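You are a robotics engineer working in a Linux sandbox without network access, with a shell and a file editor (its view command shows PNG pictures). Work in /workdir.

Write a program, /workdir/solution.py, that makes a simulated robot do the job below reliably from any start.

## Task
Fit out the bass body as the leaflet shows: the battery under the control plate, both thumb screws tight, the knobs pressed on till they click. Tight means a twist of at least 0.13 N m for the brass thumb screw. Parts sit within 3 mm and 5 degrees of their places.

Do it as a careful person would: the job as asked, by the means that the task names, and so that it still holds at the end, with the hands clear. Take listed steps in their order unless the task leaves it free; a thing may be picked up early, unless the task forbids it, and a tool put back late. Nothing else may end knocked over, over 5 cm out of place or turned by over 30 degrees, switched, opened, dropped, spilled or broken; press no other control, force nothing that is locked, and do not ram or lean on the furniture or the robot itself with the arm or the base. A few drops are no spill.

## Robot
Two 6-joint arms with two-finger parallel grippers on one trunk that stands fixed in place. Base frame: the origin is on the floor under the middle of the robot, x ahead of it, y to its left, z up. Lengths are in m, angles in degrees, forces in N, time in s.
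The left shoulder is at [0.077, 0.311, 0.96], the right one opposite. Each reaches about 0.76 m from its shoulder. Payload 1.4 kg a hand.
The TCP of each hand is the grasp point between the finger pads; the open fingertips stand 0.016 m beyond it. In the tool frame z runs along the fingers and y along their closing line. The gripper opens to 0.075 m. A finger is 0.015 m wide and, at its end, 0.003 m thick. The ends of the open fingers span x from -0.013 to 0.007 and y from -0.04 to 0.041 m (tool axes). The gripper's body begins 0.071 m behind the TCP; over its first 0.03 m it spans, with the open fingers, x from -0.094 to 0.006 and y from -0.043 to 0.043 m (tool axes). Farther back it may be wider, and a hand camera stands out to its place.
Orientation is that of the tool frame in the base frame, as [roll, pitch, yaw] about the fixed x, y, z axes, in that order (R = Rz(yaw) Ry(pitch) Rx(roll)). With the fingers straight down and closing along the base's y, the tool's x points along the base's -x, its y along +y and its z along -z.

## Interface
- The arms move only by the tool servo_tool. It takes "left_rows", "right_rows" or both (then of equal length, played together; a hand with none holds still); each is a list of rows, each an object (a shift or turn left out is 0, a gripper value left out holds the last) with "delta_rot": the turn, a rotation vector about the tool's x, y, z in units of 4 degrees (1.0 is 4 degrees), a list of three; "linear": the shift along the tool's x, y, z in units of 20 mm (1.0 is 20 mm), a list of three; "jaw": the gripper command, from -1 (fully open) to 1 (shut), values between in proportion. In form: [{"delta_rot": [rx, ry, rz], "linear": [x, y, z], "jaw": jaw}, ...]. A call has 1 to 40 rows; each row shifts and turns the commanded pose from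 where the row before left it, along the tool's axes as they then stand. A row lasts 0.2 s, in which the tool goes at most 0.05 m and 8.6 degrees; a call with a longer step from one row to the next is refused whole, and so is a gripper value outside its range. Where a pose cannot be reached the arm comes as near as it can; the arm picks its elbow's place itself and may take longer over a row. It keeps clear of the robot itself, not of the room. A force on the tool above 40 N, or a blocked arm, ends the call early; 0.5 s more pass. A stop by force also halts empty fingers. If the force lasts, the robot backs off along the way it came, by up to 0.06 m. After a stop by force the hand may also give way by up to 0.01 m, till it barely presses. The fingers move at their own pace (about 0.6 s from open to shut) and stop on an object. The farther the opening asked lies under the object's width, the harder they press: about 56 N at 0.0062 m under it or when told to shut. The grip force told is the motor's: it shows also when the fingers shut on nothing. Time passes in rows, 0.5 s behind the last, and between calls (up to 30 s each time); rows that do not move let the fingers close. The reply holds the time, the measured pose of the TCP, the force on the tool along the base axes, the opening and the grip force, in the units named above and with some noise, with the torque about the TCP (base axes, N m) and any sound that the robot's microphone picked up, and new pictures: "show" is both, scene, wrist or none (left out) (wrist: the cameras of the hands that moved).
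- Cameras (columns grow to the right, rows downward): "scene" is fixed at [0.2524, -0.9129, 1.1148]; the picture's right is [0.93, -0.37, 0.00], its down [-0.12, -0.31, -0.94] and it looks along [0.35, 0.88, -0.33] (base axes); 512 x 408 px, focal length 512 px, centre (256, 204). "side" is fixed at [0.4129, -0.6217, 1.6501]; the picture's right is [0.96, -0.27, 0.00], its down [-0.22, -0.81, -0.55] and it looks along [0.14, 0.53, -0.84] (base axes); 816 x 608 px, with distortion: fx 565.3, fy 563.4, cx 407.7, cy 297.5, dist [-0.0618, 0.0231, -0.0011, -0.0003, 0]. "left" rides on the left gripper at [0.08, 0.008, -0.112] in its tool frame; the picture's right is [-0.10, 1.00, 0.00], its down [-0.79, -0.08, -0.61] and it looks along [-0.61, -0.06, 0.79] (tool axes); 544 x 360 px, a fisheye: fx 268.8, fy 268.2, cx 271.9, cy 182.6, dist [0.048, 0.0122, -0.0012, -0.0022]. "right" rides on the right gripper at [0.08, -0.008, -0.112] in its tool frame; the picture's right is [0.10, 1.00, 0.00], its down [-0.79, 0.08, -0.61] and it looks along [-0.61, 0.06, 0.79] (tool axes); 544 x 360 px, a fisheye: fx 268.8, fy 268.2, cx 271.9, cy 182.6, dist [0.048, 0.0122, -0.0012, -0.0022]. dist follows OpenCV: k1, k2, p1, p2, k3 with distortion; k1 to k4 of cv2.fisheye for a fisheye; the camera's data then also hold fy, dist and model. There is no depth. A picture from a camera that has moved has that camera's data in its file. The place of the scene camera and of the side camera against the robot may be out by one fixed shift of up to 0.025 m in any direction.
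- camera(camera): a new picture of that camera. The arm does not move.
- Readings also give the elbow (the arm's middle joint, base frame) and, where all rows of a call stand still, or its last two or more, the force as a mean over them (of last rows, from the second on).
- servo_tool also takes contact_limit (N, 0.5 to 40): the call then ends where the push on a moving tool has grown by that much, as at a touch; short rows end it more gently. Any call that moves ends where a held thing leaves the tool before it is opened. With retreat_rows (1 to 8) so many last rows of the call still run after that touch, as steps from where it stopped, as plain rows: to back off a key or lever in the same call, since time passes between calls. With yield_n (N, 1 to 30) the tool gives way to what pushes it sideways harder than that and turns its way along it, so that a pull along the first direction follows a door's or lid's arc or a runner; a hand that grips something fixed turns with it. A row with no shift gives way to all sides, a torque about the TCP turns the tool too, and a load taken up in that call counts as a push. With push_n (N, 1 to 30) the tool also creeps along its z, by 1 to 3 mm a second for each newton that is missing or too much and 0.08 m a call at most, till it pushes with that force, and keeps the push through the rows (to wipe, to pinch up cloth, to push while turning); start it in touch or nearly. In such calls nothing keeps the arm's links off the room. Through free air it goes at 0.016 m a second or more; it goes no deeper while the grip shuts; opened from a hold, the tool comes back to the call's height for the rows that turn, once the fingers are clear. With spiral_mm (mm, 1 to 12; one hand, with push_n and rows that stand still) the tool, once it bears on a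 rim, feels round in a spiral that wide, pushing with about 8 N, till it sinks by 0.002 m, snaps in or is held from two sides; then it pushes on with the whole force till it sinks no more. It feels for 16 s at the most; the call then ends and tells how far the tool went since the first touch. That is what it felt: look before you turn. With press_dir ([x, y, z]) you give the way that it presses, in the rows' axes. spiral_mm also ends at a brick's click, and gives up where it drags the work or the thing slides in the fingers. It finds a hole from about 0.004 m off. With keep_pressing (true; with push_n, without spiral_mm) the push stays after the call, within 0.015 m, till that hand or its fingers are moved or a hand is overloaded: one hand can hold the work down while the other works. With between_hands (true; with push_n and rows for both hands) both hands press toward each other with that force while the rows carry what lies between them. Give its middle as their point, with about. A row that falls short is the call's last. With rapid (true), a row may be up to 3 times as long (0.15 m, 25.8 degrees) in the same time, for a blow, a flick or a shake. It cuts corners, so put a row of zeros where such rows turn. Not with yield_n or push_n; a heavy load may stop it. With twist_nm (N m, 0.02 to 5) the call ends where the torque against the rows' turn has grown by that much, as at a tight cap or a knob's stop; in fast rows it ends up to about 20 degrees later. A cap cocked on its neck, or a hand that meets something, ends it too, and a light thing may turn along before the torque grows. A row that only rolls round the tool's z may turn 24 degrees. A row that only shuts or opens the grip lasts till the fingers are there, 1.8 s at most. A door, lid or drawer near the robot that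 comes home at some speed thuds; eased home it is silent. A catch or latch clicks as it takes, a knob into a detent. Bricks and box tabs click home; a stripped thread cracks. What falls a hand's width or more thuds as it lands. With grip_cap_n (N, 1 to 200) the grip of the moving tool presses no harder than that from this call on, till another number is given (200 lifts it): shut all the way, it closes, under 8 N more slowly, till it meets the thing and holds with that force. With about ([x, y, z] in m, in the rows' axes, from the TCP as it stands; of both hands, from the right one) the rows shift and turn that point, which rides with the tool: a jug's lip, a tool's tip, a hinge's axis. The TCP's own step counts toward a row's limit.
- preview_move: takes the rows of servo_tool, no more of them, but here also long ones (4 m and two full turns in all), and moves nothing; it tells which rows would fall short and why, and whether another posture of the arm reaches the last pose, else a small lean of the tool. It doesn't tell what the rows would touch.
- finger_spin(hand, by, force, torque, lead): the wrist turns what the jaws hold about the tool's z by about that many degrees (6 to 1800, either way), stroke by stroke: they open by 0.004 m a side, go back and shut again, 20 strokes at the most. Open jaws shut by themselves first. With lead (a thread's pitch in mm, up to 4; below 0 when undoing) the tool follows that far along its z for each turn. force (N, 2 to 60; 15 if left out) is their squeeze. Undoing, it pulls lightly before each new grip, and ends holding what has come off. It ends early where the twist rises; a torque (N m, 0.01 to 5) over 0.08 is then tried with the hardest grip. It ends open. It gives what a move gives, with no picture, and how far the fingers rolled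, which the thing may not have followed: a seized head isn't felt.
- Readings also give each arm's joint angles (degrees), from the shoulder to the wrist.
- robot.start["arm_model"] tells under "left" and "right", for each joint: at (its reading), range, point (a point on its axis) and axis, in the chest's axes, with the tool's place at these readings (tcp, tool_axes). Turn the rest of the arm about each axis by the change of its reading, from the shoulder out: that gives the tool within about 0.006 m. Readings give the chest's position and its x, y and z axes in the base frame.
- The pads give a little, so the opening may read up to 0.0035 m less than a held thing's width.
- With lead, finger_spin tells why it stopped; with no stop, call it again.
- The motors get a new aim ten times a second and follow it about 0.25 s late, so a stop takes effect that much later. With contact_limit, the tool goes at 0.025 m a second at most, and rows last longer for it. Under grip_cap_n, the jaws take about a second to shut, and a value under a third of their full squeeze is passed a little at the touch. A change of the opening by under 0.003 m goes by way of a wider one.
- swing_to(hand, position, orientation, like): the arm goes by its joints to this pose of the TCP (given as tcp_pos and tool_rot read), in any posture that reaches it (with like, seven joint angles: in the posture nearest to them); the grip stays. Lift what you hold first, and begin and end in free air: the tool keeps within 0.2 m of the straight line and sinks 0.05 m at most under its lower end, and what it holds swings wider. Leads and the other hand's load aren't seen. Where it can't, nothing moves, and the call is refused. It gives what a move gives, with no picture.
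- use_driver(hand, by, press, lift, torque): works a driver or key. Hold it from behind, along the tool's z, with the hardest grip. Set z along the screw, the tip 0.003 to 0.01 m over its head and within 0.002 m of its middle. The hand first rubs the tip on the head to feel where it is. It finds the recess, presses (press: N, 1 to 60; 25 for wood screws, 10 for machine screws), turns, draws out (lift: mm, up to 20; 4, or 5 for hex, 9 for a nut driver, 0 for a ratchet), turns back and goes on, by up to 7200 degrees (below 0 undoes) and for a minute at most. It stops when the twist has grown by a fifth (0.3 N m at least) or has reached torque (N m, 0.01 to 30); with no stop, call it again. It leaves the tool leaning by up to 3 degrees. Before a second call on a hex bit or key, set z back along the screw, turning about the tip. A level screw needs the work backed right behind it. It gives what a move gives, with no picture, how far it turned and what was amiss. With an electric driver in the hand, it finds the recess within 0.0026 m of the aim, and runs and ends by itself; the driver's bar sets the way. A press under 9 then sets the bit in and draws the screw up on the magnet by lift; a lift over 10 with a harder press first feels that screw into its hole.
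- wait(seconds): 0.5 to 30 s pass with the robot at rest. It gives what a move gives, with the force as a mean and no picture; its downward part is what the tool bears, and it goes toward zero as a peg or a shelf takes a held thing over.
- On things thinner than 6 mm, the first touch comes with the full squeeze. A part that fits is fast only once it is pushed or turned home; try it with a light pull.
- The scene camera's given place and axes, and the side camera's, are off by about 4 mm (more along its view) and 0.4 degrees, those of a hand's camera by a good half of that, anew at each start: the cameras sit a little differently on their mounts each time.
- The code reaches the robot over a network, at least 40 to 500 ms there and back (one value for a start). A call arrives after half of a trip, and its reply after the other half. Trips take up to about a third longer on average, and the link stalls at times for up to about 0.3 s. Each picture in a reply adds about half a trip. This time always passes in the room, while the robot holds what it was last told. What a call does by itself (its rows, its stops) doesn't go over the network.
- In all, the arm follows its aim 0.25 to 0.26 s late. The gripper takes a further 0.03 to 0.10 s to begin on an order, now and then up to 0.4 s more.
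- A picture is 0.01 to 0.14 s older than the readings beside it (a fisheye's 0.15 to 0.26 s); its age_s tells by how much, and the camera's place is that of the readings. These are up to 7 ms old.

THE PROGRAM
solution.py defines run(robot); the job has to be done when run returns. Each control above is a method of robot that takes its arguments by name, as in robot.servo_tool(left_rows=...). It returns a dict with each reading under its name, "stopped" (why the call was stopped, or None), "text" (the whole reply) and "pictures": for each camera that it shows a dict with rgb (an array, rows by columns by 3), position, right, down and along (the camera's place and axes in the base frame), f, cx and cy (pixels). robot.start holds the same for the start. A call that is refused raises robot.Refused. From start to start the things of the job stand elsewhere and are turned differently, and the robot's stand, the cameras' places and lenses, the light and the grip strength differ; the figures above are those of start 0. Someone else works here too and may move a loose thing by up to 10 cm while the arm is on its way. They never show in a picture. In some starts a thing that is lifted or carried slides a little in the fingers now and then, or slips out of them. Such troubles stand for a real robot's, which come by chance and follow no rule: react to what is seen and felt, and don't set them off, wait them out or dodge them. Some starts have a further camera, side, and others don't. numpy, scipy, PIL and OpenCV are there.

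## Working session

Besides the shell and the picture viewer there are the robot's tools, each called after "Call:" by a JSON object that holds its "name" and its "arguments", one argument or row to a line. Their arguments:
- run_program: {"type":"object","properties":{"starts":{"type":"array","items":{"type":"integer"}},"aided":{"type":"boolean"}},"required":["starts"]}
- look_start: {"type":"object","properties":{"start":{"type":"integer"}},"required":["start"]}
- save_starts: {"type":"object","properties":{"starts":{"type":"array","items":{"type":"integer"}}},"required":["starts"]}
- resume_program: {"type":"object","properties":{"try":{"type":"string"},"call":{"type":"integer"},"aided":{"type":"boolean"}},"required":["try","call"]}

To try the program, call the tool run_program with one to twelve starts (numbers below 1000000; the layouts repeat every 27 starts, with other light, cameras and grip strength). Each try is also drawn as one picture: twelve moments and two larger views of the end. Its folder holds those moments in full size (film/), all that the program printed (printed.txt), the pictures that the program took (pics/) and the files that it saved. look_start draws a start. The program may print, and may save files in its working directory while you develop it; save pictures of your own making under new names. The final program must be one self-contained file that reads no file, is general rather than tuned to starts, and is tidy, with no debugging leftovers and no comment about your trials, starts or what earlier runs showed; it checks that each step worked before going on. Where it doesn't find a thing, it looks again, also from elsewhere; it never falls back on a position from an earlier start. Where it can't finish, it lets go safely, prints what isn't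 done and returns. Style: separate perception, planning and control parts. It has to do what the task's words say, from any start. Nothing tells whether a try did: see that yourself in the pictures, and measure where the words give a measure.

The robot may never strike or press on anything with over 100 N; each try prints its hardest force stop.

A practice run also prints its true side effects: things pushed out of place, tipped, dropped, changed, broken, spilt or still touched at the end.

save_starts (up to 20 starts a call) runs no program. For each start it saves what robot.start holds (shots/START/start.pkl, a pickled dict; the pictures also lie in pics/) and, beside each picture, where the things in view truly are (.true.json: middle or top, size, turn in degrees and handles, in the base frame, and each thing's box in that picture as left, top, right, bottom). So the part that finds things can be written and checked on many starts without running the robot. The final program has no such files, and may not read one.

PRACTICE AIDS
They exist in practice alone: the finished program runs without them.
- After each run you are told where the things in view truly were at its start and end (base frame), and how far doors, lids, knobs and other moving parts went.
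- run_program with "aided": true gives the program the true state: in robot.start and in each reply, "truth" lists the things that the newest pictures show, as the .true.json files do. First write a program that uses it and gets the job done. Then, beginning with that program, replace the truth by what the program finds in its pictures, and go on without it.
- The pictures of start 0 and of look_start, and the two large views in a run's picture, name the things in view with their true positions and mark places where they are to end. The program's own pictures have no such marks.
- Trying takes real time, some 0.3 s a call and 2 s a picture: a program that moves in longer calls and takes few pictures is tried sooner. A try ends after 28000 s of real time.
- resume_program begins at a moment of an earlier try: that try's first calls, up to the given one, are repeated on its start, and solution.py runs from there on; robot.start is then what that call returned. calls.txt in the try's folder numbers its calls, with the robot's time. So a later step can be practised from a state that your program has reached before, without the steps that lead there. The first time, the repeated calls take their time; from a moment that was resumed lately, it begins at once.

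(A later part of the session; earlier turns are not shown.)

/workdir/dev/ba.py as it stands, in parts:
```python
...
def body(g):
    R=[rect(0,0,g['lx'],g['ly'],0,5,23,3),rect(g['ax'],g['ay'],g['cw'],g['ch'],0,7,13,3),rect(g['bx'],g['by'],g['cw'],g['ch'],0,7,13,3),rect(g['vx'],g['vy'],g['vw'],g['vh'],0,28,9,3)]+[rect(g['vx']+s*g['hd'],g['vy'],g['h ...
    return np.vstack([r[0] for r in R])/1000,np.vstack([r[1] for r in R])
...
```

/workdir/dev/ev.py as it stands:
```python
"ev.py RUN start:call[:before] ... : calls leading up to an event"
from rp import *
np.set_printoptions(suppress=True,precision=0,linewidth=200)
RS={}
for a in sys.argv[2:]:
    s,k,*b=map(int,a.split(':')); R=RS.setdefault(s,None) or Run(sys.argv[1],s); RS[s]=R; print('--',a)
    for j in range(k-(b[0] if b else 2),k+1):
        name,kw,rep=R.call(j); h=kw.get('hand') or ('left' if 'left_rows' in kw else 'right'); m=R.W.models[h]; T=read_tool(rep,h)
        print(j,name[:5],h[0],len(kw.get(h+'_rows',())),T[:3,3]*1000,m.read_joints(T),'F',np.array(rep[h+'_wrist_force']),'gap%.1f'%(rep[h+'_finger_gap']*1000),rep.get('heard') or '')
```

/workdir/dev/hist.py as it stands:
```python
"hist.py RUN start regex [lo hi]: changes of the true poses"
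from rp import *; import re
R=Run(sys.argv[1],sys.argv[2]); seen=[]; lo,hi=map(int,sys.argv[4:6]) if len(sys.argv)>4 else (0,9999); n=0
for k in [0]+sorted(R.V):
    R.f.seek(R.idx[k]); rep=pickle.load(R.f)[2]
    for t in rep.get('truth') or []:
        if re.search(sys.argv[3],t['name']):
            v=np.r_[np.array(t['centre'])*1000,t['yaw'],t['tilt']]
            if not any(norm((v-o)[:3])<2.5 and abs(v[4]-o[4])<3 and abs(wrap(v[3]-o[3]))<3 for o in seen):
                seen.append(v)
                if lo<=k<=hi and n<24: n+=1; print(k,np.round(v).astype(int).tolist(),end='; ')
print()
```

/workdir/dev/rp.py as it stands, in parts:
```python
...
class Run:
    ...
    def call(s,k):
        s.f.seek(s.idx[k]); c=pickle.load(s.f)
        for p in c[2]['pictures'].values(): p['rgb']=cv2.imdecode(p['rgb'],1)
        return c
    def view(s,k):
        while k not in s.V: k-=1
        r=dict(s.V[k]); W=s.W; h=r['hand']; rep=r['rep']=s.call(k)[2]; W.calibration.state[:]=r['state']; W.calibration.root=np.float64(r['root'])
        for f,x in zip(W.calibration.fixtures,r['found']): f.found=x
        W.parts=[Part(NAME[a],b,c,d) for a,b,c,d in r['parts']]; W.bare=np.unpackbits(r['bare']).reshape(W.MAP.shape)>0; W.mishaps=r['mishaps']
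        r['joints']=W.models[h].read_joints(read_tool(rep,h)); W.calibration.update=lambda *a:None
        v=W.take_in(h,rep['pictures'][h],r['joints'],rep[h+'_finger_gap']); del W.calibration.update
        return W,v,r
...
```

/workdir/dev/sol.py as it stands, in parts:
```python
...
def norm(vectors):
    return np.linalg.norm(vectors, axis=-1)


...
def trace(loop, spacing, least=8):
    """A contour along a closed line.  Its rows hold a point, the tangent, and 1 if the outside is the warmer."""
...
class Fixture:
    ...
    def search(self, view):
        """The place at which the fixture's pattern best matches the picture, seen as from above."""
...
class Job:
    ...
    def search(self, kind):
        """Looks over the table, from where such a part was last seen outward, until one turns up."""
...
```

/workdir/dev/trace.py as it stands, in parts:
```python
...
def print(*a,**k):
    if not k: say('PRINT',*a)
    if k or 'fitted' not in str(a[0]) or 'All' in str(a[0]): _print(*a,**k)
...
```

```bash
cd /workdir && W=170 N=2600 ./tt 015 1 '^(39.|4[0-6].) +(found|confirm|hold|descend|PRINT|fit)' | grep -v '^4[3-6]. descend'; echo; W=150 N=1200 ./tt 015 7 '^(5[0-4].) +(found|confirm|hold)';  W=150 N=1200 ./tt 015 13 '^(3[6-9].|4[0-3].) +(found|confirm|hold)'; W=150 N=2200 ./tt 015 6 '^(3[4-9].|40.) +(found|confirm|hold|descend)' ; W=150 N=1200 ./tt 015 20 '^(40.|4[1-3].) +(found|confirm|hold|descend)'; cd dev; python ev.py 015 1:400 6:355:3 6:371 6:390 20:412:3
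```

```text
391 found plate(639,-355,736 y73 t1 s0.69) TRUE [1.1 -0.4 -1.5] yaw+0 tilt1 z0.735
393 confirm True [1.0, 1.0] [0.1 0.3 -0.1 0.1 0.7 0.1] TRUE [1.1 -0.6 -1.4] yaw+0 tilt1 z0.735
397 descend [0.2 -0.3 -0.1] trim [-0.3 0.5 -3.8]
400 PRINT control plate: the fingers didn't shut on it
405 PRINT control plate: it isn't where it was seen
424 found plate(619,-590,737 y44 t0 s0.85) TRUE [2.6 -0.6 -3.6] yaw+0 tilt0 z0.734
426 confirm True [1.0, 0.92] [1.2 2.5 -0.3 -0. -0.4 0.5] TRUE [1.3 -3.1 -3.3] yaw+0 tilt0 z0.734
434 hold [-0.3 2. 1.2 -0.7 0. -1.4] TRUE [1.4 4.3 -2.1] yaw-1 tilt1 z0.794
441 hold [-0.3 1.7 1.2 -1. -0. -0. ] TRUE [1.2 4.7 -1.9] yaw-2 tilt1 z0.795
453 hold [-0.5 1.7 1.1 -0.9 0. 0.2] TRUE [1.8 4.6 -1.6] yaw-3 tilt1 z0.794
465 hold [-0.5 1.8 1.1 -0.9 0. -0.3] TRUE [1.7 4. -1.6] yaw-2 tilt1 z0.794

507 found plate(661,-342,744 y90 t1 s0.82) TRUE [-0.7 0. -2.4] yaw+0 tilt0 z0.742
509 confirm True [1.0, 0.96] [-0.4 1.3 -0.2 -0.1 0.2 -0.3] TRUE [-0.4 -1.2 -2.2] yaw+0 tilt0 z0.742
517 hold [0.8 2.2 1.4 0.6 -0.4 0.8] TRUE [3.8 4.8 -2.6] yaw+0 tilt1 z0.794
524 hold [0.4 2.4 1. -1.8 1. -0.8] TRUE [2.9 4.6 -2.5] yaw+0 tilt3 z0.789
531 hold [1.2 1.8 1.7 0.3 -0.2 0.3] TRUE [2.5 4.9 -3.1] yaw-2 tilt1 z0.791
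538 hold [0.7 2.3 0.8 -2.3 1.3 -2.2] TRUE [2.6 5. -3.1] yaw+0 tilt3 z0.790
545 hold [1. 0.5 0.9 0.9 -0.5 0.3] TRUE [2.1 6.9 -2.4] yaw-4 tilt1 z0.791
368 found plate(608,-192,744 y90 t1 s0.91) TRUE [-0.8 0.2 -2.7] yaw+0 tilt0 z0.742
370 confirm True [1.0, 1.05] [-0.2 0.9 0.1 -0.8 -0.1 -0.5] TRUE [-0.6 -0.7 -2.8] yaw+0 tilt0 z0.742
378 hold [-0.5 -0.9 -0.2 0.8 -0.2 -0.2] TRUE [0.6 0.7 -1.4] yaw+0 tilt1 z0.790
385 hold [-0.2 -0.1 0.1 -0.7 0.2 0.4] TRUE [0.5 0.2 -1.2] yaw-1 tilt1 z0.792
397 hold [-0.2 -0. 0.1 -0.8 0.2 0.3] TRUE [0.5 -0.5 -1.5] yaw+0 tilt2 z0.792
409 hold [0. -0.1 0.1 -0.9 0.2 -0.1] TRUE [0.2 -0.2 -1.2] yaw+0 tilt1 z0.790
416 hold [0.1 0.1 -0. -0.8 0.2 -0.3] TRUE [1. -0.3 -1.7] yaw-1 tilt1 z0.790
436 found screw(504,-326,730 y1 t0 s0.81) TRUE [-1.2 -0.9 -0.1] yaw-24 tilt0 z0.730
438 confirm True [1.0, 1.04] [0. 0.1 0.2 -0. -0. -0.1] TRUE [-1.3 -1. -0.4] yaw-24 tilt0 z0.730
346 found plate(614,-242,743 y90 t1 s0.83) TRUE [-1.9 -1. -2. ] yaw+0 tilt0 z0.742
348 confirm True [1.0, 0.94] [-0.2 -0.1 0.4 -0.2 0.2 -0.1] TRUE [-1.7 -0.8 -2.4] yaw+0 tilt0 z0.742
352 descend [-0.9 -0.1 -1.4] trim [-0.8 0.7 -3. ]
362 found plate(610,-242,743 y90 t0 s0.84) TRUE [-2.4 -0.9 -1.3] yaw+0 tilt0 z0.742
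364 confirm True [0.86, 1.03] [0.1 -0.2 0.1 -0.3 -0.1 -0.1] TRUE [-2.5 -0.7 -1.4] yaw+0 tilt0 z0.742
368 descend [-0.6 -0. -1.2] trim [-1.4 2. -4.2]
376 found plate(609,-240,743 y90 t0 s0.90) TRUE [-2.3 -1.8 -1.9] yaw+0 tilt0 z0.742
378 confirm True [0.97, 1.0] [0.4 0.6 -0.2 0.1 0.5 -0.1] TRUE [-2.7 -2.4 -1.7] yaw+0 tilt0 z0.742
387 descend [0.4 0.3 -1. ] trim [-0.4 0.7 -3.9]
395 found plate(612,-238,743 y89 t0 s0.88) TRUE [-2. -1.5 -1.9] yaw+0 tilt0 z0.742
397 confirm True [0.87, 0.8] [0.6 -1.5 -0.5 -0. 0.4 -0.2] TRUE [-2.6 0. -1.4] yaw+0 tilt0 z0.742
401 descend [0.9 -0.3 0.2] trim [0.1 0.1 -2.1]
406 hold [0.3 0.2 -0.1 0.2 0.8 -0.5] TRUE [-1.1 0.5 -0.8] yaw+0 tilt2 z0.792
403 found plate(571,-243,734 y85 t1 s0.84) TRUE [-0. -0.1 0.5] yaw+0 tilt2 z0.735
405 confirm True [0.62, 0.96] [-0.5 0.4 0.1 -0.5 0.2 -0.1] TRUE [0.5 -0.5 0.4] yaw+0 tilt2 z0.735
409 descend [-0.2 0.9 0.8] trim [-1.5 0.7 -4.4]
421 found plate(564,-243,737 y90 t2 s0.91) TRUE [0.7 -0.2 -2.3] yaw+0 tilt2 z0.735
423 confirm True [0.81, 0.83] [1.4 0.2 -0.5 -0.1 0.2 -0.4] TRUE [-0. -0.6 -1.8] yaw+0 tilt2 z0.735
427 descend [-0.8 -0.1 -0.4] trim [-1.4 0.9 -3.6]
431 hold [-0. -0.1 -0.5 0.3 0.5 0. ] TRUE [2.2 -0.2 -1.6] yaw+0 tilt1 z0.794
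435 descend [-0.2 0.5 0.6] trim [0.4 1.2 0.1]
-- 1:400
398 servo r 2 [ 639. -352.  748.] [-5. 73. 30. 52. -2. -4.] F [-2.  0.  1.] gap11.5 
399 servo r 2 [ 639. -352.  748.] [-5. 72. 30. 52. -2. -4.] F [ 3. -0. -0.] gap11.1 
400 servo r 2 [ 639. -352.  748.] [-5. 72. 31. 51. -2. -4.] F [ 2.  0. -0.] gap29.9 
-- 6:355:3
352 servo r 1 [ 610. -246.  759.] [ 6. 69. 34. 58.  2.  6.] F [-5. -0.  1.] gap30.0 
353 servo r 2 [ 609. -246.  758.] [ 6. 69. 34. 58.  2.  7.] F [ 1. -0.  1.] gap5.6 
354 servo r 2 [ 609. -246.  758.] [ 6. 69. 34. 58.  2.  7.] F [ 2. -0.  1.] gap5.2 
355 servo r 27 [ 593. -214.  813.] [ 9. 63. 32. 67. -0. -0.] F [-4. -1. -1.] gap0.3 
-- 6:371
369 servo r 2 [ 606. -247.  756.] [  2.  66.  41.  54. -20. -37.] F [-2.  1. -0.] gap11.9 
370 servo r 2 [ 606. -247.  756.] [  2.  66.  42.  53. -20. -37.] F [4. 0. 2.] gap11.0 
371 servo r 2 [ 605. -247.  756.] [  2.  66.  42.  54. -20. -37.] F [-2.  0.  0.] gap29.9 
-- 6:390
388 servo r 2 [ 606. -242.  756.] [10. 69. 34. 62. 24. 53.] F [-0. -1.  0.] gap11.5 
389 servo r 2 [ 606. -241.  757.] [10. 69. 34. 62. 24. 52.] F [11.  3. -1.] gap11.0 
390 servo r 2 [ 606. -242.  756.] [10. 69. 34. 62. 24. 52.] F [0. 0. 0.] gap29.9 
-- 20:412:3
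409 servo r 2 [ 580. -240.  759.] [ 2. 68. 35. 75.  0. 96.] F [ 0. -0.  1.] gap30.0 
410 servo r 2 [ 580. -240.  755.] [ 2. 69. 35. 75.  0. 96.] F [ 4. -0.  1.] gap5.6 
411 servo r 2 [ 580. -240.  755.] [ 2. 69. 35. 75.  0. 96.] F [ 5. -0.  1.] gap4.7 
412 servo r 27 [ 577. -231.  820.] [ 3. 65. 28. 86.  0. 96.] F [ 7. -1. -1.] gap0.0 
```

```bash
cd /workdir/dev && python rp.py 015 held 1:434 7:517 13:378 6:406 && python ev.py 015 1:433:4 7:516:4 13:377:4
```

```text
-- 1:433:4
429 servo r 2 [ 621. -580.  754.] [-24.  72.  36.  34.  13.  15.] F [2. 0. 2.] gap30.1 
430 servo r 2 [ 619. -581.  749.] [-24.  72.  36.  34.  14.  15.] F [ 0. -0.  1.] gap30.1 
431 servo r 2 [ 619. -581.  745.] [-24.  73.  36.  33.  14.  15.] F [-3.  1. -0.] gap5.4 
432 servo r 2 [ 618. -581.  745.] [-24.  73.  36.  33.  14.  15.] F [ 2. -1.  0.] gap4.7 
433 servo r 38 [ 367. -148.  808.] [ 14.  23. 109.  39. -40. -71.] F [-1. -1.  1.] gap4.5 
-- 7:516:4
512 servo r 2 [ 659. -341.  771.] [-1. 69. 35. 45. 18. 25.] F [-0. -1.  1.] gap29.9 
513 servo r 2 [ 659. -341.  764.] [-1. 69. 35. 44. 18. 25.] F [-7.  0.  1.] gap29.9 
514 servo r 2 [ 659. -341.  762.] [-1. 70. 35. 44. 18. 25.] F [-4.  1.  0.] gap5.8 
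515 servo r 2 [ 660. -341.  762.] [-1. 70. 36. 44. 18. 25.] F [3. 0. 1.] gap5.0 
516 servo r 27 [ 457. -138.  811.] [ 17.  29.  98.  25. -22. -36.] F [ 0. -2.  2.] gap5.0 
-- 13:377:4
373 servo r 2 [ 612. -194.  773.] [11. 66. 36. 56.  9. 30.] F [-1. -1.  0.] gap30.5 
374 servo r 2 [ 613. -194.  769.] [11. 67. 36. 55.  9. 30.] F [-0. -1.  0.] gap30.5 
375 servo r 2 [ 612. -194.  764.] [11. 67. 36. 55.  9. 30.] F [ 1. -1. -0.] gap5.6 
376 servo r 2 [ 612. -194.  764.] [11. 67. 36. 55.  9. 30.] F [ 1. -1.  0.] gap4.9 
377 servo r 27 [416.  24. 813.] [ 40.  43.  70.  46. -15. -28.] F [ 1.  0. -1.] gap4.9 
```

View /workdir/v/a.png

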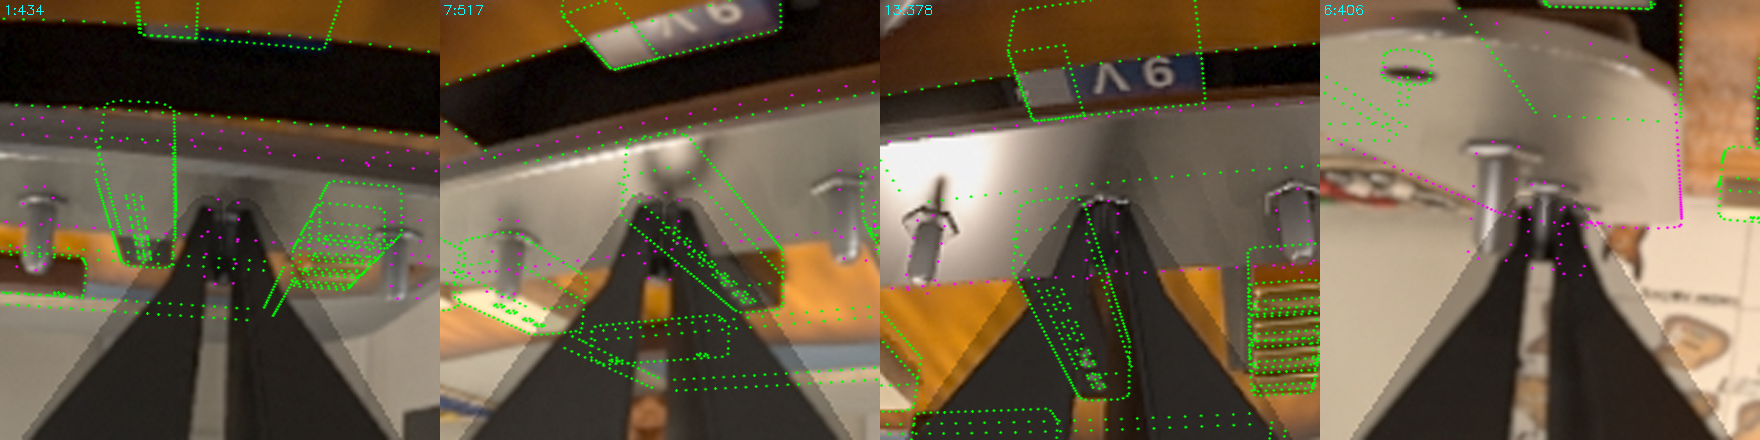

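```bash
cd /workdir/dev && cat > /tmp/h.py <<'E'
import re,glob,numpy as np
np.set_printoptions(suppress=True,precision=1,linewidth=200)
from collections import defaultdict
D=defaultdict(list)
def vs(l): return [np.array(x.split(),float) for x in re.findall(r'\[([-0-9. ]+)\]',l)]
for f in sorted(glob.glob('/workdir/runs/01[345]_*/trace.txt')):
    for l in open(f):
        w=l.split()
        if len(w)<2: continue
        if w[1]=='PICK': k=w[2]; n=0; pk=' '.join(w[6:14])
        if w[1]=='confirm' and 'TRUE' in l: c=vs(l)[-1]
        if w[1]=='hold' and 'TRUE' in l and n==0 and '015' in f:
            n+=1; a,b=vs(l)[-2:]; e=a[:3]+b; D[k].append(np.linalg.norm(e[:2]))
            t=int(re.search(r'tilt(\d+)',l)[1]); y=int(re.search(r'yaw([-+]\d+)',l)[1])*(k not in('knob','screw'))
            if np.linalg.norm(e[:2]-c[:2])>2.5 or abs(e[2]-c[2])>2 or t>3 or abs(y)>2: print(f.split('/')[3],w[0],k,'fit',a[:3],'true',e,'conf',c,'tilt',t,'yaw',y,pk)
print({k:(len(v),round(np.median(v),1)) for k,v in D.items()})
E
python /tmp/h.py | cut -c1-200 | head -40
```

```text
015_start0 46 saddle fit [ 0.8 -0.3  0.3] true [ 2.9 -0.5  0.2] conf [ 0.2 -2.3  0.2] tilt 0 yaw 0 w15 r0.65 t48 j6:24 m20 > r0.44 t48
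015_start0 187 saddle fit [ 0.  -0.   0.4] true [0.8 1.4 1.3] conf [ 2.7 -1.   0.1] tilt 1 yaw 0 w22 r0.51 t48 j6:69 m42 > r0.43 t48
015_start0 254 saddle fit [ 0.  -0.3  0.2] true [0.7 0.8 0.5] conf [ 3.2 -0.2 -1. ] tilt 1 yaw 0 w22 r0.34 t-18 j6:15 m33 > r0.42 t-18
015_start0 576 rest fit [ 0.3 -0.4  0.7] true [ 0.7 -2.6  1.5] conf [-2.8  0.4  0.9] tilt 0 yaw 0 w14 r0.66 t48 j6:-13 m24 > r0.50 t48
015_start0 784 battery fit [ 0.9 -0.6 -0.2] true [ 1.3  0.8 -0.9] conf [-0.9 -1.  -1. ] tilt 1 yaw 0 w48 r0.38 t37 j6:30 m44 > r0.48 t36
015_start0 865 screw fit [ 0.1 -0.4 -0.2] true [2.3 0.1 0. ] conf [-1.2  1.1 -1.3] tilt 2 yaw 0 w20 r0.30 t-35 j6:-49 m40 > r0.54 t18
015_start0 1172 screw fit [ 0.3 -0.1 -0.3] true [1.1 1.2 1.2] conf [ 3.2 -1.6  1.4] tilt 1 yaw 0 w20 r0.69 t54 j6:-4 m4 > r0.53 t54
015_start1 243 cream fit [-0.2  0.2  0.5] true [1.1 1.3 1.3] conf [-3.8 -2.2  0.5] tilt 1 yaw 1 w28 r0.65 t48 j6:19 m28 > r0.59 t48
015_start1 434 plate fit [-0.3  2.   1.2] true [ 1.1  6.3 -0.9] conf [ 1.3 -3.1 -3.3] tilt 1 yaw -1 w6 r0.63 t42 j6:15 m20 > r0.34 t42
015_start13 73 saddle fit [-0.1  0.   0.3] true [0.5 1.  1.7] conf [ 2.3  0.  -0.4] tilt 0 yaw 0 w22 r0.48 t6 j6:-37 m28 > r0.37 t6
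015_start13 104 saddle fit [-0.1  0.9 -0.1] true [0.6 2.3 0.3] conf [ 2.6  0.1 -1.2] tilt 0 yaw 0 w22 r0.46 t0 j6:-66 m37 > r0.36 t0
015_start13 129 saddle fit [ 0.2 -0.8  0.4] true [0.6 1.2 2.2] conf [1.4 0.9 0.1] tilt 0 yaw 0 w22 r0.29 t0 j6:29 m55 > r0.35 t0
015_start13 310 rest fit [ 1.  -0.1 -0.1] true [ 2.5 -0.4  0.3] conf [-0.1 -0.1  1. ] tilt 1 yaw 0 w14 r0.58 t30 j6:18 m24 > r0.44 t30
015_start13 925 knob fit [0.5 0.1 0.1] true [ 1.3 -1.7 -0.7] conf [-3.  -0.  -1.5] tilt 1 yaw 0 w20 r0.28 t-1 j6:-4 m53 > r0.46 t0
015_start14 77 saddle fit [-0.2  0.4  0.1] true [0.4 0.7 1.3] conf [-1.7 -1.1 -0.4] tilt 0 yaw 0 w22 r0.42 t12 j6:69 m48 > r0.51 t12
015_start14 423 battery fit [ 0.5 -0.2  0. ] true [ 1.  -2.2  0.8] conf [ 3.7  0.2 -1.1] tilt 2 yaw 0 w48 r0.47 t-1 j6:69 m39 > r0.36 t0
015_start14 1002 screw fit [-0.3 -0.1 -0.3] true [ 1.9 -7.1 -0.8] conf [ 0.1 -3.6 -0.5] tilt 8 yaw 0 w20 r0.46 t0 j6:-96 m21 > r0.43 t0
015_start14 1163 screw fit [-0.1  0.2 -0.4] true [-1.7 -7.7 -1.2] conf [ 0.1 -5.2  0.2] tilt 1 yaw 0 w20 r0.45 t0 j6:-96 m21 > r0.44 t0
015_start15 47 saddle fit [ 0.1  0.2 -0.3] true [ 1.2 -2.9 -0.3] conf [-0.3 -0.6 -1.1] tilt 1 yaw 0 w22 r0.62 t41 j6:-21 m23 > r0.50 t42
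015_start15 333 cream fit [ 0.9  0.2 -0.1] true [ 2.3 -0.3 -0.1] conf [-1.3 -2.2  1.2] tilt 1 yaw 0 w55 r0.56 t23 j6:-14 m28 > r0.53 t24
015_start15 382 long fit [0.1 1.3 0.3] true [ 1.5 -0.2 -0.3] conf [-0.7 -1.5 -0.5] tilt 1 yaw 0 w20 r0.41 t42 j6:13 m45 > r0.52 t42
015_start15 523 battery fit [ 0.8 -0.4  0. ] true [ 1.4 -3.7  1.7] conf [ 3.8 -0.4 -1. ] tilt 0 yaw 0 w48 r0.46 t12 j6:81 m36 > r0.39 t12
015_start15 553 plate fit [ 0.   0.5 -0.6] true [ 1.2 -1.4 -0.6] conf [ 4.2 -0.6 -3.1] tilt 1 yaw 0 w6 r0.56 t24 j6:-3 m31 > r0.39 t24
015_start15 588 screw fit [-0.4  0.   0.1] true [ 2.5 -5.6  2.4] conf [ 1.9  0.1 -0.3] tilt 15 yaw 0 w20 r0.63 t43 j6:-3 m31 > r0.46 t42
015_start15 859 screw fit [ 0.  -0.2 -0.2] true [ 0.3 -1.8 -1.2] conf [ 2.6 -5.3 -0.3] tilt 0 yaw 0 w20 r0.29 t53 j6:67 m20 > r0.46 t0
015_start15 1051 screw fit [-0.3  0.4 -0.2] true [ 0.9 -1.9 -2.3] conf [ 3.  -4.  -0.4] tilt 2 yaw 0 w20 r0.29 t53 j6:43 m20 > r0.46 t0
015_start20 146 saddle fit [ 0.1  0.4 -0. ] true [0.9 0.9 1.3] conf [ 2.2 -1.6 -0.1] tilt 1 yaw 0 w22 r0.28 t0 j6:-81 m36 > r0.28 t0
015_start3 312 cream fit [-0.2  1.4 -0.2] true [ 0.5  1.1 -0.7] conf [-2.3 -4.9  1.4] tilt 6 yaw 0 w28 r0.38 t-1 j6:-47 m52 > r0.48 t0
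015_start3 414 long fit [-0.1  0.6  0.4] true [ 1.  -0.7 -0.4] conf [-1.7 -2.6 -1.7] tilt 1 yaw 0 w20 r0.43 t0 j6:-83 m34 > r0.37 t0
015_start3 447 rest fit [-0.2  0.3 -0.1] true [-0.3 -2.9 -0.5] conf [ 1.9 -1.5  0.6] tilt 0 yaw 0 w64 r0.19 t17 j6:75 m17 > r0.53 t18
015_start3 496 battery fit [ 0.7 -0.9  0.7] true [ 0.6 -3.   1.4] conf [ 2.6  0.1 -1. ] tilt 0 yaw 0 w48 r0.38 t12 j6:93 m24 > r0.35 t12
015_start3 550 plate fit [ 1.3 -0.7  0.5] true [ 1.9 -2.9  1.6] conf [ 0.3  0.4 -1. ] tilt 1 yaw 0 w6 r0.44 t-1 j6:-47 m36 > r0.35 t0
015_start3 576 screw fit [ 0.2 -0.1  0.2] true [ 1.9 -2.9  2.4] conf [-1.   0.2  0.2] tilt 1 yaw 0 w20 r0.52 t0 j6:-91 m20 > r0.40 t0
015_start3 726 screw fit [-0.2 -0.   0. ] true [ 0.7 -2.1  1.2] conf [ 3.  -0.5  0.6] tilt 1 yaw 0 w20 r0.49 t54 j6:10 m45 > r0.31 t54
015_start6 47 saddle fit [-0.9  0.  -0.2] true [-0.7  1.   0.4] conf [ 2.2  0.5 -0.4] tilt 0 yaw 0 w15 r0.40 t12 j6:73 m44 > r0.41 t12
015_start6 97 saddle fit [-0.2  0.4 -0.2] true [ 0.6  0.6 -1.1] conf [ 3.3  0.6 -1.8] tilt 1 yaw 0 w22 r0.32 t0 j6:28 m60 > r0.39 t0
015_start6 169 cream fit [ 0.   0.9 -0.8] true [ 0.4  0.7 -0.5] conf [3.2 1.4 0.2] tilt 0 yaw 0 w28 r0.56 t41 j6:8 m63 > r0.56 t42
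015_start6 199 cream fit [-0.1 -0.1 -0.3] true [ 0.  -0.2  0.3] conf [ 2.5 -0.   0.3] tilt 1 yaw 0 w55 r0.39 t12 j6:-44 m63 > r0.51 t12
015_start6 269 rest fit [ 0.4 -0.2  0. ] true [ 4.1 -1.  -0.8] conf [-1.1 -0.  -0.7] tilt 1 yaw 0 w14 r0.60 t36 j6:21 m28 > r0.46 t36
015_start6 319 battery fit [0.6 0.  0. ] true [0.  0.3 0.2] conf [-5.9  0.2 -0.3] tilt 0 yaw 0 w48 r0.38 t12 j6:87 m30 > r0.45 t12
```

```bash
cd /workdir && W=330 N=6500 ./pp 015 'screw' 1 3 6 9 14 15 20; W=160 N=2500 ./tt 015 14 '^(79.|8..|99.|100.|11[56].) +(found|confirm|hold|plate)' | head -24
```

```text
-- 1
556 screw r down w4 r0.33 t48 j6:24 m22 > r0.37 t-42 j6:96 m21 [-1.3 -2.2 -9.5] |565 screw: the fingers didn't shut on it
570 screw r down w4 r0.33 t48 j6:-97 m20 > r0.46 t-42 j6:71 m26 [-1.9 1.6 -9.5] |579 screw: the fingers didn't shut on it
584 screw r down w4 r0.33 t48 j6:89 m28 > r0.46 t-42 j6:71 m26 [0.9 -2.3 -9.5] |593 screw: the fingers didn't shut on it
598 screw r down w4 r0.33 t48 j6:-35 m27 > r0.46 t-42 j6:71 m26 [-2.5 0 -9.5] g2.4: 621 PICK screw r seat 0 w20 r0.46 t-24 j6:-70 m21 > r0.40 t66 j6:-27 m36 [-2.5 0 5.4] g18.6: 1.2 |757 screw: stopped in row 16 (right hand): the held thing left the tool; the commanded pose is now the measured one
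|761 screw: it isn't where it was seen
766 screw r seat 0 w20 r0.24 t0 j6:-94 m23 > r0.41 t0 j6:96 m21 [0 0 7.9] g18.4: 16.8 16.4 16.4 16.5 16.3 16.3 16.3 16.2 16.5 16.3 16.5 16.4 16.3 16.5 |945 screw: it doesn't go into its seat
959 screw r seat 0 w20 r0.46 t0 j6:-14 m21 > r0.41 t0 j6:11 m31 [0 0 7.9] g18.8: 15.4 15.4 15.5 15.4 
-- 3
566 screw r seat 0 w20 r0.52 t0 j6:-91 m20 > r0.40 t0 j6:-91 m26 [0 0 7.9] g18.4: -1.7 |704 screw: fitted
710 screw r seat 1 w20 r0.49 t54 j6:10 m45 > r0.31 t54 j6:-95 m22 [0 0 9.9] g18.3: 3.3 |748 screw: stopped in row 5 (right hand): the force on the tool passed its limit at 40 N (the readings are from after the stop); the commanded pose is now the measured one
762 screw r seat 1 w20 r0.40 t0 j6:10 m47 > r0.31 t0 j6:53 m56 [0 0 7.9] g18.4: 5.0 5.0 4.4 5.1 0.9 |1001 screw: fitted
-- 6
426 screw r down w4 r0.51 t48 j6:10 m67 > r0.30 t-42 j6:49 m34 [-2.5 0.4 -9.5] |435 screw: the fingers didn't shut on it
440 screw r down w4 r0.52 t48 j6:-76 m34 > r0.30 t-42 j6:49 m34 [0 2.5 -9.5] |454 screw: the fingers didn't shut on it
460 screw r down w4 r0.52 t48 j6:-23 m62 > r0.30 t-42 j6:49 m34 [-1.6 1.9 -9.5] |469 screw: the fingers didn't shut on it
475 screw r down w4 r0.52 t-42 j6:96 m21 > r0.29 t49 j6:79 m27 [0 2.5 -9.5] g1.8: 507 PICK screw r seat 0 w20 r0.31 t-24 j6:45 m38 > r0.51 t66 j6:-95 m19 [0.4 2.5 5.4] g18.7: 2.9 5.4 5.3 5.6 5.2 5.2 0.7 |778 screw: fitted
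783 screw r seat 1 w20 r0.48 t0 j6:91 m26 > r0.40 t0 j6:90 m27 [0 0 7.9] g18.5: -0.5 |910 screw: stopped in row 22 (right hand): the held thing left the tool; the commanded pose is now the measured one
|914 screw: it isn't where it was seen
-- 9
407 screw r seat 0 w20 r0.29 t-24 j6:26 m37 > r0.40 t66 j6:-22 m27 [-2.5 0 5.4] g18.6: -0.4 |539 screw: stopped in row 20 (right hand): the held thing left the tool; the commanded pose is now the measured one
|543 screw: it isn't where it was seen
548 screw r seat 0 w20 r0.17 t-18 j6:-41 m30 > r0.41 t-18 j6:-40 m22 [0 0 7.9] g18.8: 14.9 14.7 14.7 14.7 14.8 14.7 14.8 15.1 8.2 8.5 15.1 15.3 15.3 15.2 |725 screw: it doesn't go into its seat
740 screw r seat 0 w20 r0.38 t0 j6:89 m28 > r0.41 t0 j6:92 m25 [0 0 7.9] g18.7: 14.5 14.0 14.2 14.6 14.4 14.3 14.4 14.5 14.5 14.2 14.4 14.6 14.4 7.9 |922 screw: it doesn't go into its seat
936 screw r seat 0 w20 r0.38 t0 j6:97 m20 > r0.41 t0 j6:16 m40 [0 0 7.9] g18.2: 14.4 14.2 13.8 13.9 14.0 5.4 14.5 13.9 14.0 8.0 13.8 13.9 14.0 5.4 |1113 screw: it doesn't go into its seat
1127 screw r seat 0 w20 r0.38 t0 j6:88 m29 > r0.41 t0 j6:-95 m22 [0 0 7.9] g18.2: 
-- 14
794 screw r down w20 r0.25 t0 j6:31 m41 > r0.30 t-37 j6:-36 m32 [-2.5 0 5.4] g18.8: |816 screw: it isn't where it was seen
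821 screw r seat 0 w20 r0.26 t0 j6:10 m46 > r0.43 t0 j6:13 m34 [0 0 7.9] g18.3: 4.0 3.5 3.3 2.9 3.4 3.0 3.2 3.2 2.9 2.6 3.2 2.6 3.2 2.8 |973 screw: it doesn't go into its seat
991 screw r seat 0 w20 r0.46 t0 j6:-96 m21 > r0.43 t0 j6:-31 m35 [0 0 7.9] g19.2: 4.4 4.8 4.6 4.9 4.5 4.6 4.6 4.7 4.5 4.5 4.4 4.3 4.2 4.1 |1134 screw: it doesn't go into its seat
1151 screw r seat 0 w20 r0.45 t0 j6:-96 m21 > r0.44 t0 j6:59 m38 [0 0 7.9] g18.3: 5.6 5.5 5.3 5.0 5.2 4.7 4.8 5.1 4.9 4.9 4.8 4.6 4.5 4.4 |1305 screw: it doesn't go into its seat
1323 screw r seat 0 w20 r0.45 t0 j6:-94 m23 > r0.43 t0 j6:-98 m19 [0 0 7.9] [479.1 -186.5 769.1] 
-- 15
573 screw r seat 0 w20 r0.63 t43 j6:-3 m31 > r0.46 t42 j6:-75 m42 [0 0 7.9] g19.7: 2.4 2.6 2.5 2.1 2.3 2.8 2.3 2.5 2.2 0.2 |821 screw: stopped in row 15 (right hand): the held thing left the tool; the commanded pose is now the measured one
825 screw r down w20 r0.27 t10 j6:3 m48 > r0.30 t-38 j6:25 m28 [-4.4 -0.8 5.4] g18.7: 847 PICK screw r seat 0 w20 r0.29 t53 j6:67 m20 > r0.46 t0 j6:-53 m31 [0 0 7.9] g18.5: 16.1 16.1 16.1 16.4 16.1 16.1 16.3 16.3 16.1 8.1 16.1 16.2 15.7 8.7 |1026 screw: it doesn't go into its seat
1041 screw r seat 0 w20 r0.29 t53 j6:43 m20 > r0.46 t0 j6:75 m34 [0 0 7.9] g18.5: 17.0 16.9 17.1 17.0 17.3 17.4 17.5 17.2 17.3 17.5 
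-- 20
447 screw r seat 0 w20 r0.22 t0 j6:-90 m25 > r0.45 t0 j6:-88 m29 [0 0 7.9] g18.4: 2.9 4.6 2.8 -0.1 |617 screw: fitted
622 screw r seat 1 w20 r0.37 t0 j6:-89 m28 > r0.36 t0 j6:3 m47 [0 0 7.9] g18.5: -0.6 |809 screw: fitted
794 found screw(313,-286,729 y5 t90 s0.68) TRUE [1.6 -1.5 0.3] yaw+47 tilt90 z0.730
796 confirm True [1.0, 0.99] [1. 0.6 -0. -0. -0. -3.4] TRUE [0.6 -2.1 0.3] yaw+68 tilt90 z0.730
821 found screw(292,-411,729 y0 t0 s0.80) TRUE [-0.7 -7. 0.8] yaw+178 tilt0 z0.730
823 confirm True [1.0, 0.95] [-0.3 0.3 -0.1 -0. 0. -0. ] TRUE [-0.5 -7.4 0.9] yaw+178 tilt0 z0.730
831 plate [-0.2 0.4 -0. ] [0.54, 0.12]
831 hold [-0.1 0.2 -0.1 0. 0. -0. ] TRUE [0.4 -8.5 1.4] yaw+177 tilt2 z0.799
843 plate [-0.9 2.9 0.1] [0.52, 0.15]
843 hold [-0.2 0.2 0. -0. -0. 0. ] TRUE [1.1 -8.8 0.7] yaw+178 tilt2 z0.791
855 plate [-1.1 -0.1 -0.1] [0.52, 0.15]
855 hold [-0.2 0.2 0. -0. -0. 0. ] TRUE [0.9 -8.8 0.9] yaw+178 tilt2 z0.791
867 plate [-0.4 0.1 -0. ] [0.52, 0.17]
867 hold [-0.1 0.3 -0. 0. 0. 0. ] TRUE [0.7 -9. 0.7] yaw+178 tilt2 z0.790
879 plate [0.8 0.5 -0. ] [0.52, 0.13]
879 hold [-0.2 0.3 -0. -0. -0. 0. ] TRUE [1.2 -8.5 1.1] yaw+177 tilt2 z0.790
891 plate [-0.3 0. 0. ] [0.52, 0.16]
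891 hold [-0.2 0.2 -0.1 0. 0. 0. ] TRUE [0.7 -8.4 1.5] yaw+177 tilt1 z0.791
898 plate [-1. 3. 0.2] [0.52, 0.18]
898 hold [-0.2 0.3 -0. 0. -0. 0. ] TRUE [1.2 -8.4 0.6] yaw+177 tilt2 z0.789
990 found screw(312,83,730 y-1 t0 s0.83) TRUE [-0.5 -1.2 -0.5] yaw+18 tilt0 z0.730
994 confirm True [1.0, 0.85] [-0.6 2.5 -0. -0. -0. 0.1] TRUE [0.1 -3.6 -0.5] yaw+18 tilt0 z0.730
1002 plate [1.7 2.2 0. ] [0.87, 0.18]
1002 hold [-0.3 -0.1 -0.3 -0.1 0.1 -0. ] TRUE [2.2 -7. -0.5] yaw+17 tilt8 z0.792
1150 found screw(306,82,729 y0 t0 s0.90) TRUE [0.1 -1.4 0.2] yaw+16 tilt0 z0.730
1154 confirm True [1.0, 0.81] [-0. 3.8 -0. -0. -0. -0. ] TRUE [0.1 -5.2 0.2] yaw+16 tilt0 z0.730
```

```bash
cd /workdir && W=200 N=2500 ./tt 015 14 '^(7[5-9].|8[0-3].) +(look|found|confirm|hold|seatfit|PECK|push|!)'; cd dev; python hist.py 015 14 'body|plate' 0 1400; python hist.py 015 14 'screw' 790 830;  python rp.py 015 full 14:789,794,814,816,821,831
```

```text
753 look r 42/48 35/37 0/0
753 seatfit battery 1.17/0.34 [0.6 0.5 0.5 0.1 -0.2 0.3] 0.00/0.00 [-0.2 -1.5 -2.4 -2.2 1.1 -0.1] TRUE [0.8 -1.2 -1.3] yaw+0 tilt0 z0.736
757 look r 0/0 0/0 22/144
759 look r 16/23 33/36 16/95
759 found plate(516,-352,740 y26 t0 s0.93) TRUE [0.7 -1.5 -0.4] yaw+0 tilt0 z0.740
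761 look r 17/27 68/70 16/92
761 confirm True [0.63, 0.92] [-0.2 -0.2 -0.2 -0.1 -0.1 0.1] TRUE [1. -1.3 -0.2] yaw+0 tilt0 z0.740
774 look r 0/0 83/94 26/158
774 hold [-0.9 0.2 0.2 0. 0.4 -0.2] TRUE [2.9 -2.4 0.5] yaw+0 tilt0 z0.797
784 push [1.1 0.7 7. ] [0.5, 0.2, 2.2] gap4.7
784 PECK [0. 0.] -0.0 True
785 push [1.2 0.1 11.5] [-3.3, -0.7, 5.5] gap4.7
789 look r 0/0 86/96 27/147
789 seatfit plate 1.07/0.62 [-0. 1.2 0.7 0.5 -0.9 -0.1] 1.06/0.62 [-0.2 1.3 0.9 0.3 -0.9 -0.1] TRUE [2.3 -2. -0.7] yaw+0 tilt0 z0.765
792 look r 0/0 0/0 0/63
794 look r 0/0 63/75 19/79
794 found screw(313,-286,729 y5 t90 s0.68) TRUE [1.6 -1.5 0.3] yaw+47 tilt90 z0.730
796 look r 0/0 0/0 0/36
796 confirm True [1.0, 0.99] [1. 0.6 -0. -0. -0. -3.4] TRUE [0.6 -2.1 0.3] yaw+68 tilt90 z0.730
808 push [-0.4 -0.1 8.7] [-3.8, 3.4, 5.8] gap18.8
814 look r 0/0 0/0 1/89
816 look r 0/0 0/0 61/123
819 look r 0/0 0/0 62/159
821 look r 0/0 0/0 66/157
821 found screw(292,-411,729 y0 t0 s0.80) TRUE [-0.7 -7. 0.8] yaw+178 tilt0 z0.730
823 look r 0/0 0/0 49/132
823 confirm True [1.0, 0.95] [-0.3 0.3 -0.1 -0. 0. -0. ] TRUE [-0.5 -7.4 0.9] yaw+178 tilt0 z0.730
831 look r 0/1 30/69 71/112
831 hold [-0.1 0.2 -0.1 0. 0. -0. ] TRUE [0.4 -8.5 1.4] yaw+177 tilt2 z0.799
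0 [553, -105, 749, 0, 0]; 0 [530, -351, 741, 29, 7]; 377 [521, -354, 740, 27, 0]; 735 [523, -352, 740, 27, 0]; 774 [413, -185, 797, 0, 0]; 789 [413, -183, 765, 0, 0]; 
814 [299, -481, 727, -134, 52]; 
```

View /workdir/v/a.png

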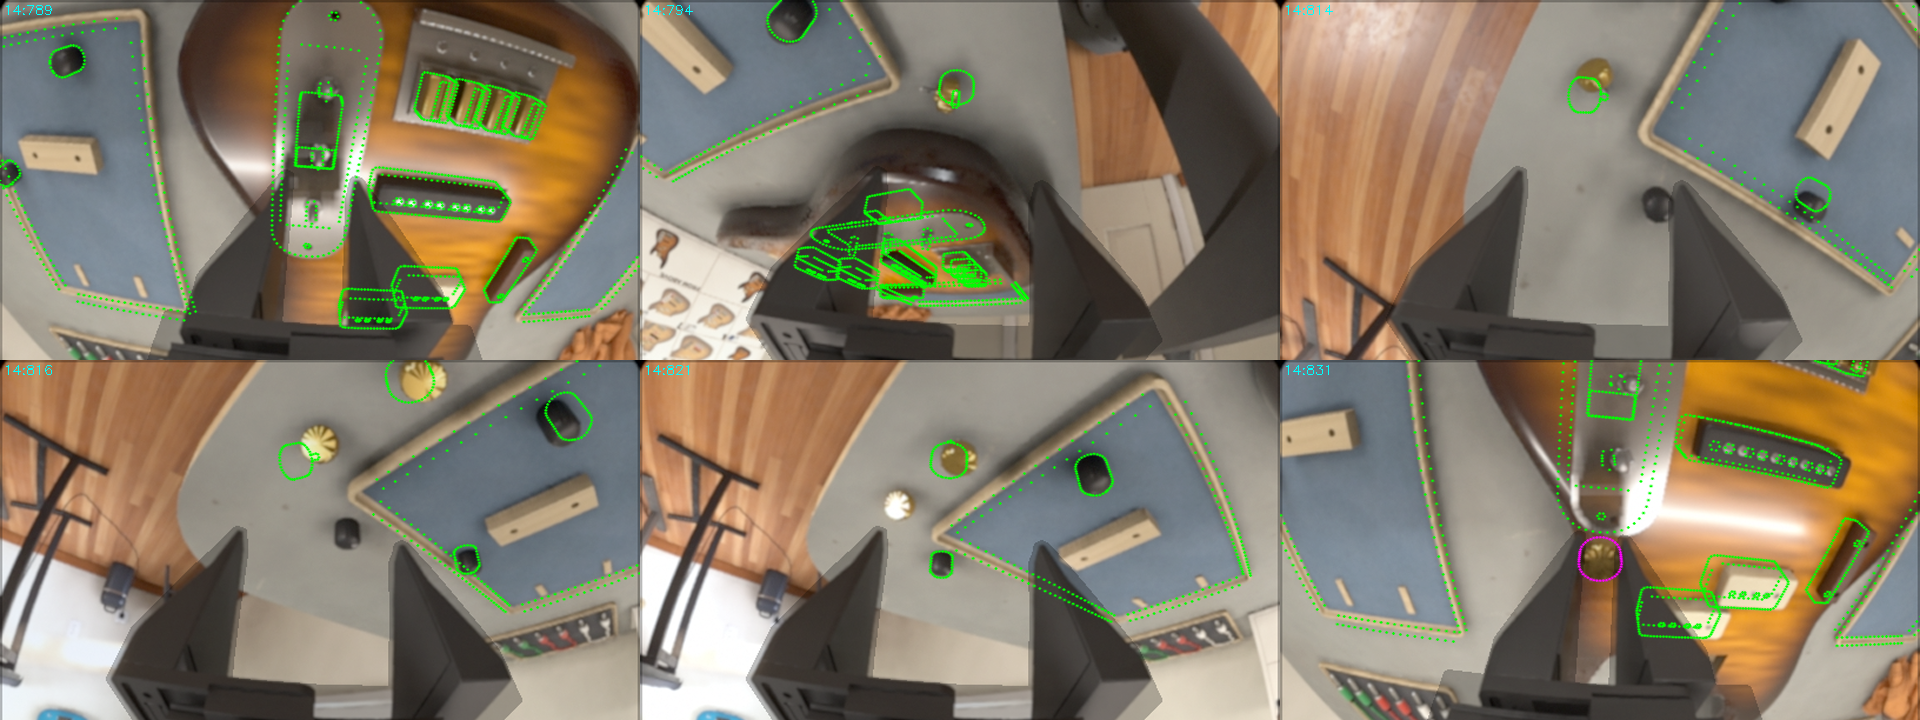

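```bash
cd /workdir && W=150 N=3000 ./tt 015 14 '^([0-9]|1[0-9]|3[7-9].|40.|41[0-3]) +(look r|found|PICK|descend|push|!|PRINT)'; cd dev; for s in 0 1 3 6 7 9 13 14 15 20; do echo -n "$s: "; python hist.py 015 $s 'tray|body' 1 1400; done; cat ../runs/015_*/trace.txt | awk '$2=="look"{for(i=4;i<=NF;i++){split($i,a,"/"); if(a[2]>=25){b=int(10*a[1]/a[2]); h[(i>4)" "b]++}}} END{for(k in h) print k,h[k]}' | sort -n -k1 -k2 | tr '\n' ';'
```

```text
5 look r 43/189
7 look r 28/169
9 look r 144/148
11 look r 161/165 105/127
13 look r 117/118 87/91
15 look r 140/145 51/52
17 look r 0/0 141/141
370 push [-0.1 0.7 4.2] [-1.3, -3.2, 3.4] gap13.2
379 found rest(315,82,727 y64 t0 s0.74) TRUE [-0.6 -0.5 0.2] yaw+0 tilt0 z0.728
380 PICK rest r seat 0 w64 r0.46 t12 j6:-97 m20 > r0.51 t12 j6:-55 m22 [0. 0. 4.] [490.3 -17.3 770. ]
383 look r 0/0 46/48 0/0
387 descend [-0.4 -0. 0.3] trim [-1.1 0.5 -2.6]
391 look r 0/0 61/76 0/0
400 descend [-0.4 1.5 0.2] trim [0.6 0.2 2.3]
401 push [1.1 1.9 7.1] [-1.0, -0.3, 0.7] gap63.1
402 push [1.3 1.6 12. ] [2.9, 2.3, 4.4] gap63.1
406 look r 0/0 72/80 0/0
406 PRINT thumb rest: fitted
410 look r 0/0 0/0 6/105
412 look r 13/25 21/29 19/107
412 found battery(502,-464,733 y174 t1 s1.04) TRUE [2.7 -1.4 -0.8] yaw+0 tilt0 z0.733
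412 PICK battery r seat 0 w48 r0.47 t-1 j6:69 m39 > r0.36 t0 j6:-65 m52 [0. -5. 9.] [404.9 -185. 736.8]
0: 
1: 
3: 
6: 
7: 
9: 
13: 
14: 
15: 
20: 
0 0 14;0 1 13;0 2 9;0 3 2;0 4 3;0 5 5;0 6 14;0 7 33;0 8 93;0 9 263;0 10 113;1 0 10;1 1 27;1 2 21;1 3 56;1 4 83;1 5 102;1 6 114;1 7 168;1 8 345;1 9 490;1 10 67;
```

```bash
cd /workdir && W=150 N=1500 ./tt 015 14 '^([0-9]|[12][0-9]|37.) +(look|!|SURVEY)'; cd dev; python hist.py 015 14 'knob|battery|screw' 0 412; python - <<'E'
from rp import *
R=Run('015',14)
for k in (11,13,15,17,19,37,374,377,379,383,410,412,757,831):
    W,v,r=R.view(k); print(r['n'],np.round(W.trays['right'].place*(1e3,1e3,1),1),np.round(W.body.place*(1e3,1e3,1),1))
print(sorted({t['name'] for t in R.call(0)[2]['truth']}))
E
python rp.py 015 full 14:11,15,17,377,410,412
```

```text
5 look r 43/189
7 look r 28/169
9 look r 144/148
11 look r 161/165 105/127
13 look r 117/118 87/91
15 look r 140/145 51/52
17 look r 0/0 141/141
17 SURVEY right True [421.9 -99. 0.1] [486. -395.9 0.3] plate(521,-351,737 y30 t4 s0.80) battery(512,-461,733 y177 t0 s0.92) knob(464,-471,734 y0 t0 s
20 look l 175/175 96/102
22 look l 146/151 43/45
24 look l 51/52 0/0 111/118
26 look l 82/84 118/122 17/18
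28 look l 0/0 118/126 0/0
377 look l 0/0 73/86 0/0
379 look l 0/0 72/126 0/0
0 [523, -461, 733, 177, 0]; 0 [298, -416, 730, 179, 0]; 0 [334, -295, 730, 126, 0]; 0 [474, -471, 734, 92, 0]; 0 [374, -365, 734, -118, 0]; 0 [366, -530, 729, 68, 0]; 377 [511, -464, 733, 175, 0]; 377 [321, -286, 730, 53, 90]; 377 [461, -472, 734, 90, 0]; 377 [365, -363, 734, -120, 0]; 
11 [ 487.5 -396.8    0.3] [423.3 -99.7   0.1]
13 [ 486.1 -396.2    0.1] [422.7 -99.1  -0.1]
15 [ 486.1 -395.7    0.2] [422.2 -98.7  -0. ]
17 [ 486.  -395.9    0.3] [421.9 -99.    0.1]
17 [ 486.  -395.9    0.3] [421.9 -99.    0.1]
37 [ 491.1 -397.9   -0.1] [ 428.9 -100.6   -0.4]
357 [ 490.3 -398.4   -0.2] [ 428.5 -101.4   -0.2]
377 [ 490.2 -398.3   -0.2] [ 428.5 -101.4   -0.2]
379 [ 490.2 -398.3   -0.2] [ 428.5 -101.4   -0.2]
383 [ 490.2 -398.3   -0.2] [ 428.5 -101.4   -0.2]
410 [ 490.1 -398.4   -0.2] [ 428.4 -101.4   -0.2]
412 [ 490.  -398.4   -0.2] [ 428.3 -101.3   -0.3]
757 [ 490.1 -398.2   -0.2] [ 428.3 -100.8   -0.2]
831 [ 489.7 -398.7   -0.3] [ 428.2 -101.1   -0.2]
['black control knob', 'blue block battery', 'brass saddle', 'brass thumb screw', 'control plate', 'long black pickup', 'rosewood thumb rest', 'short cream pickup', 'sunburst bass body']
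```

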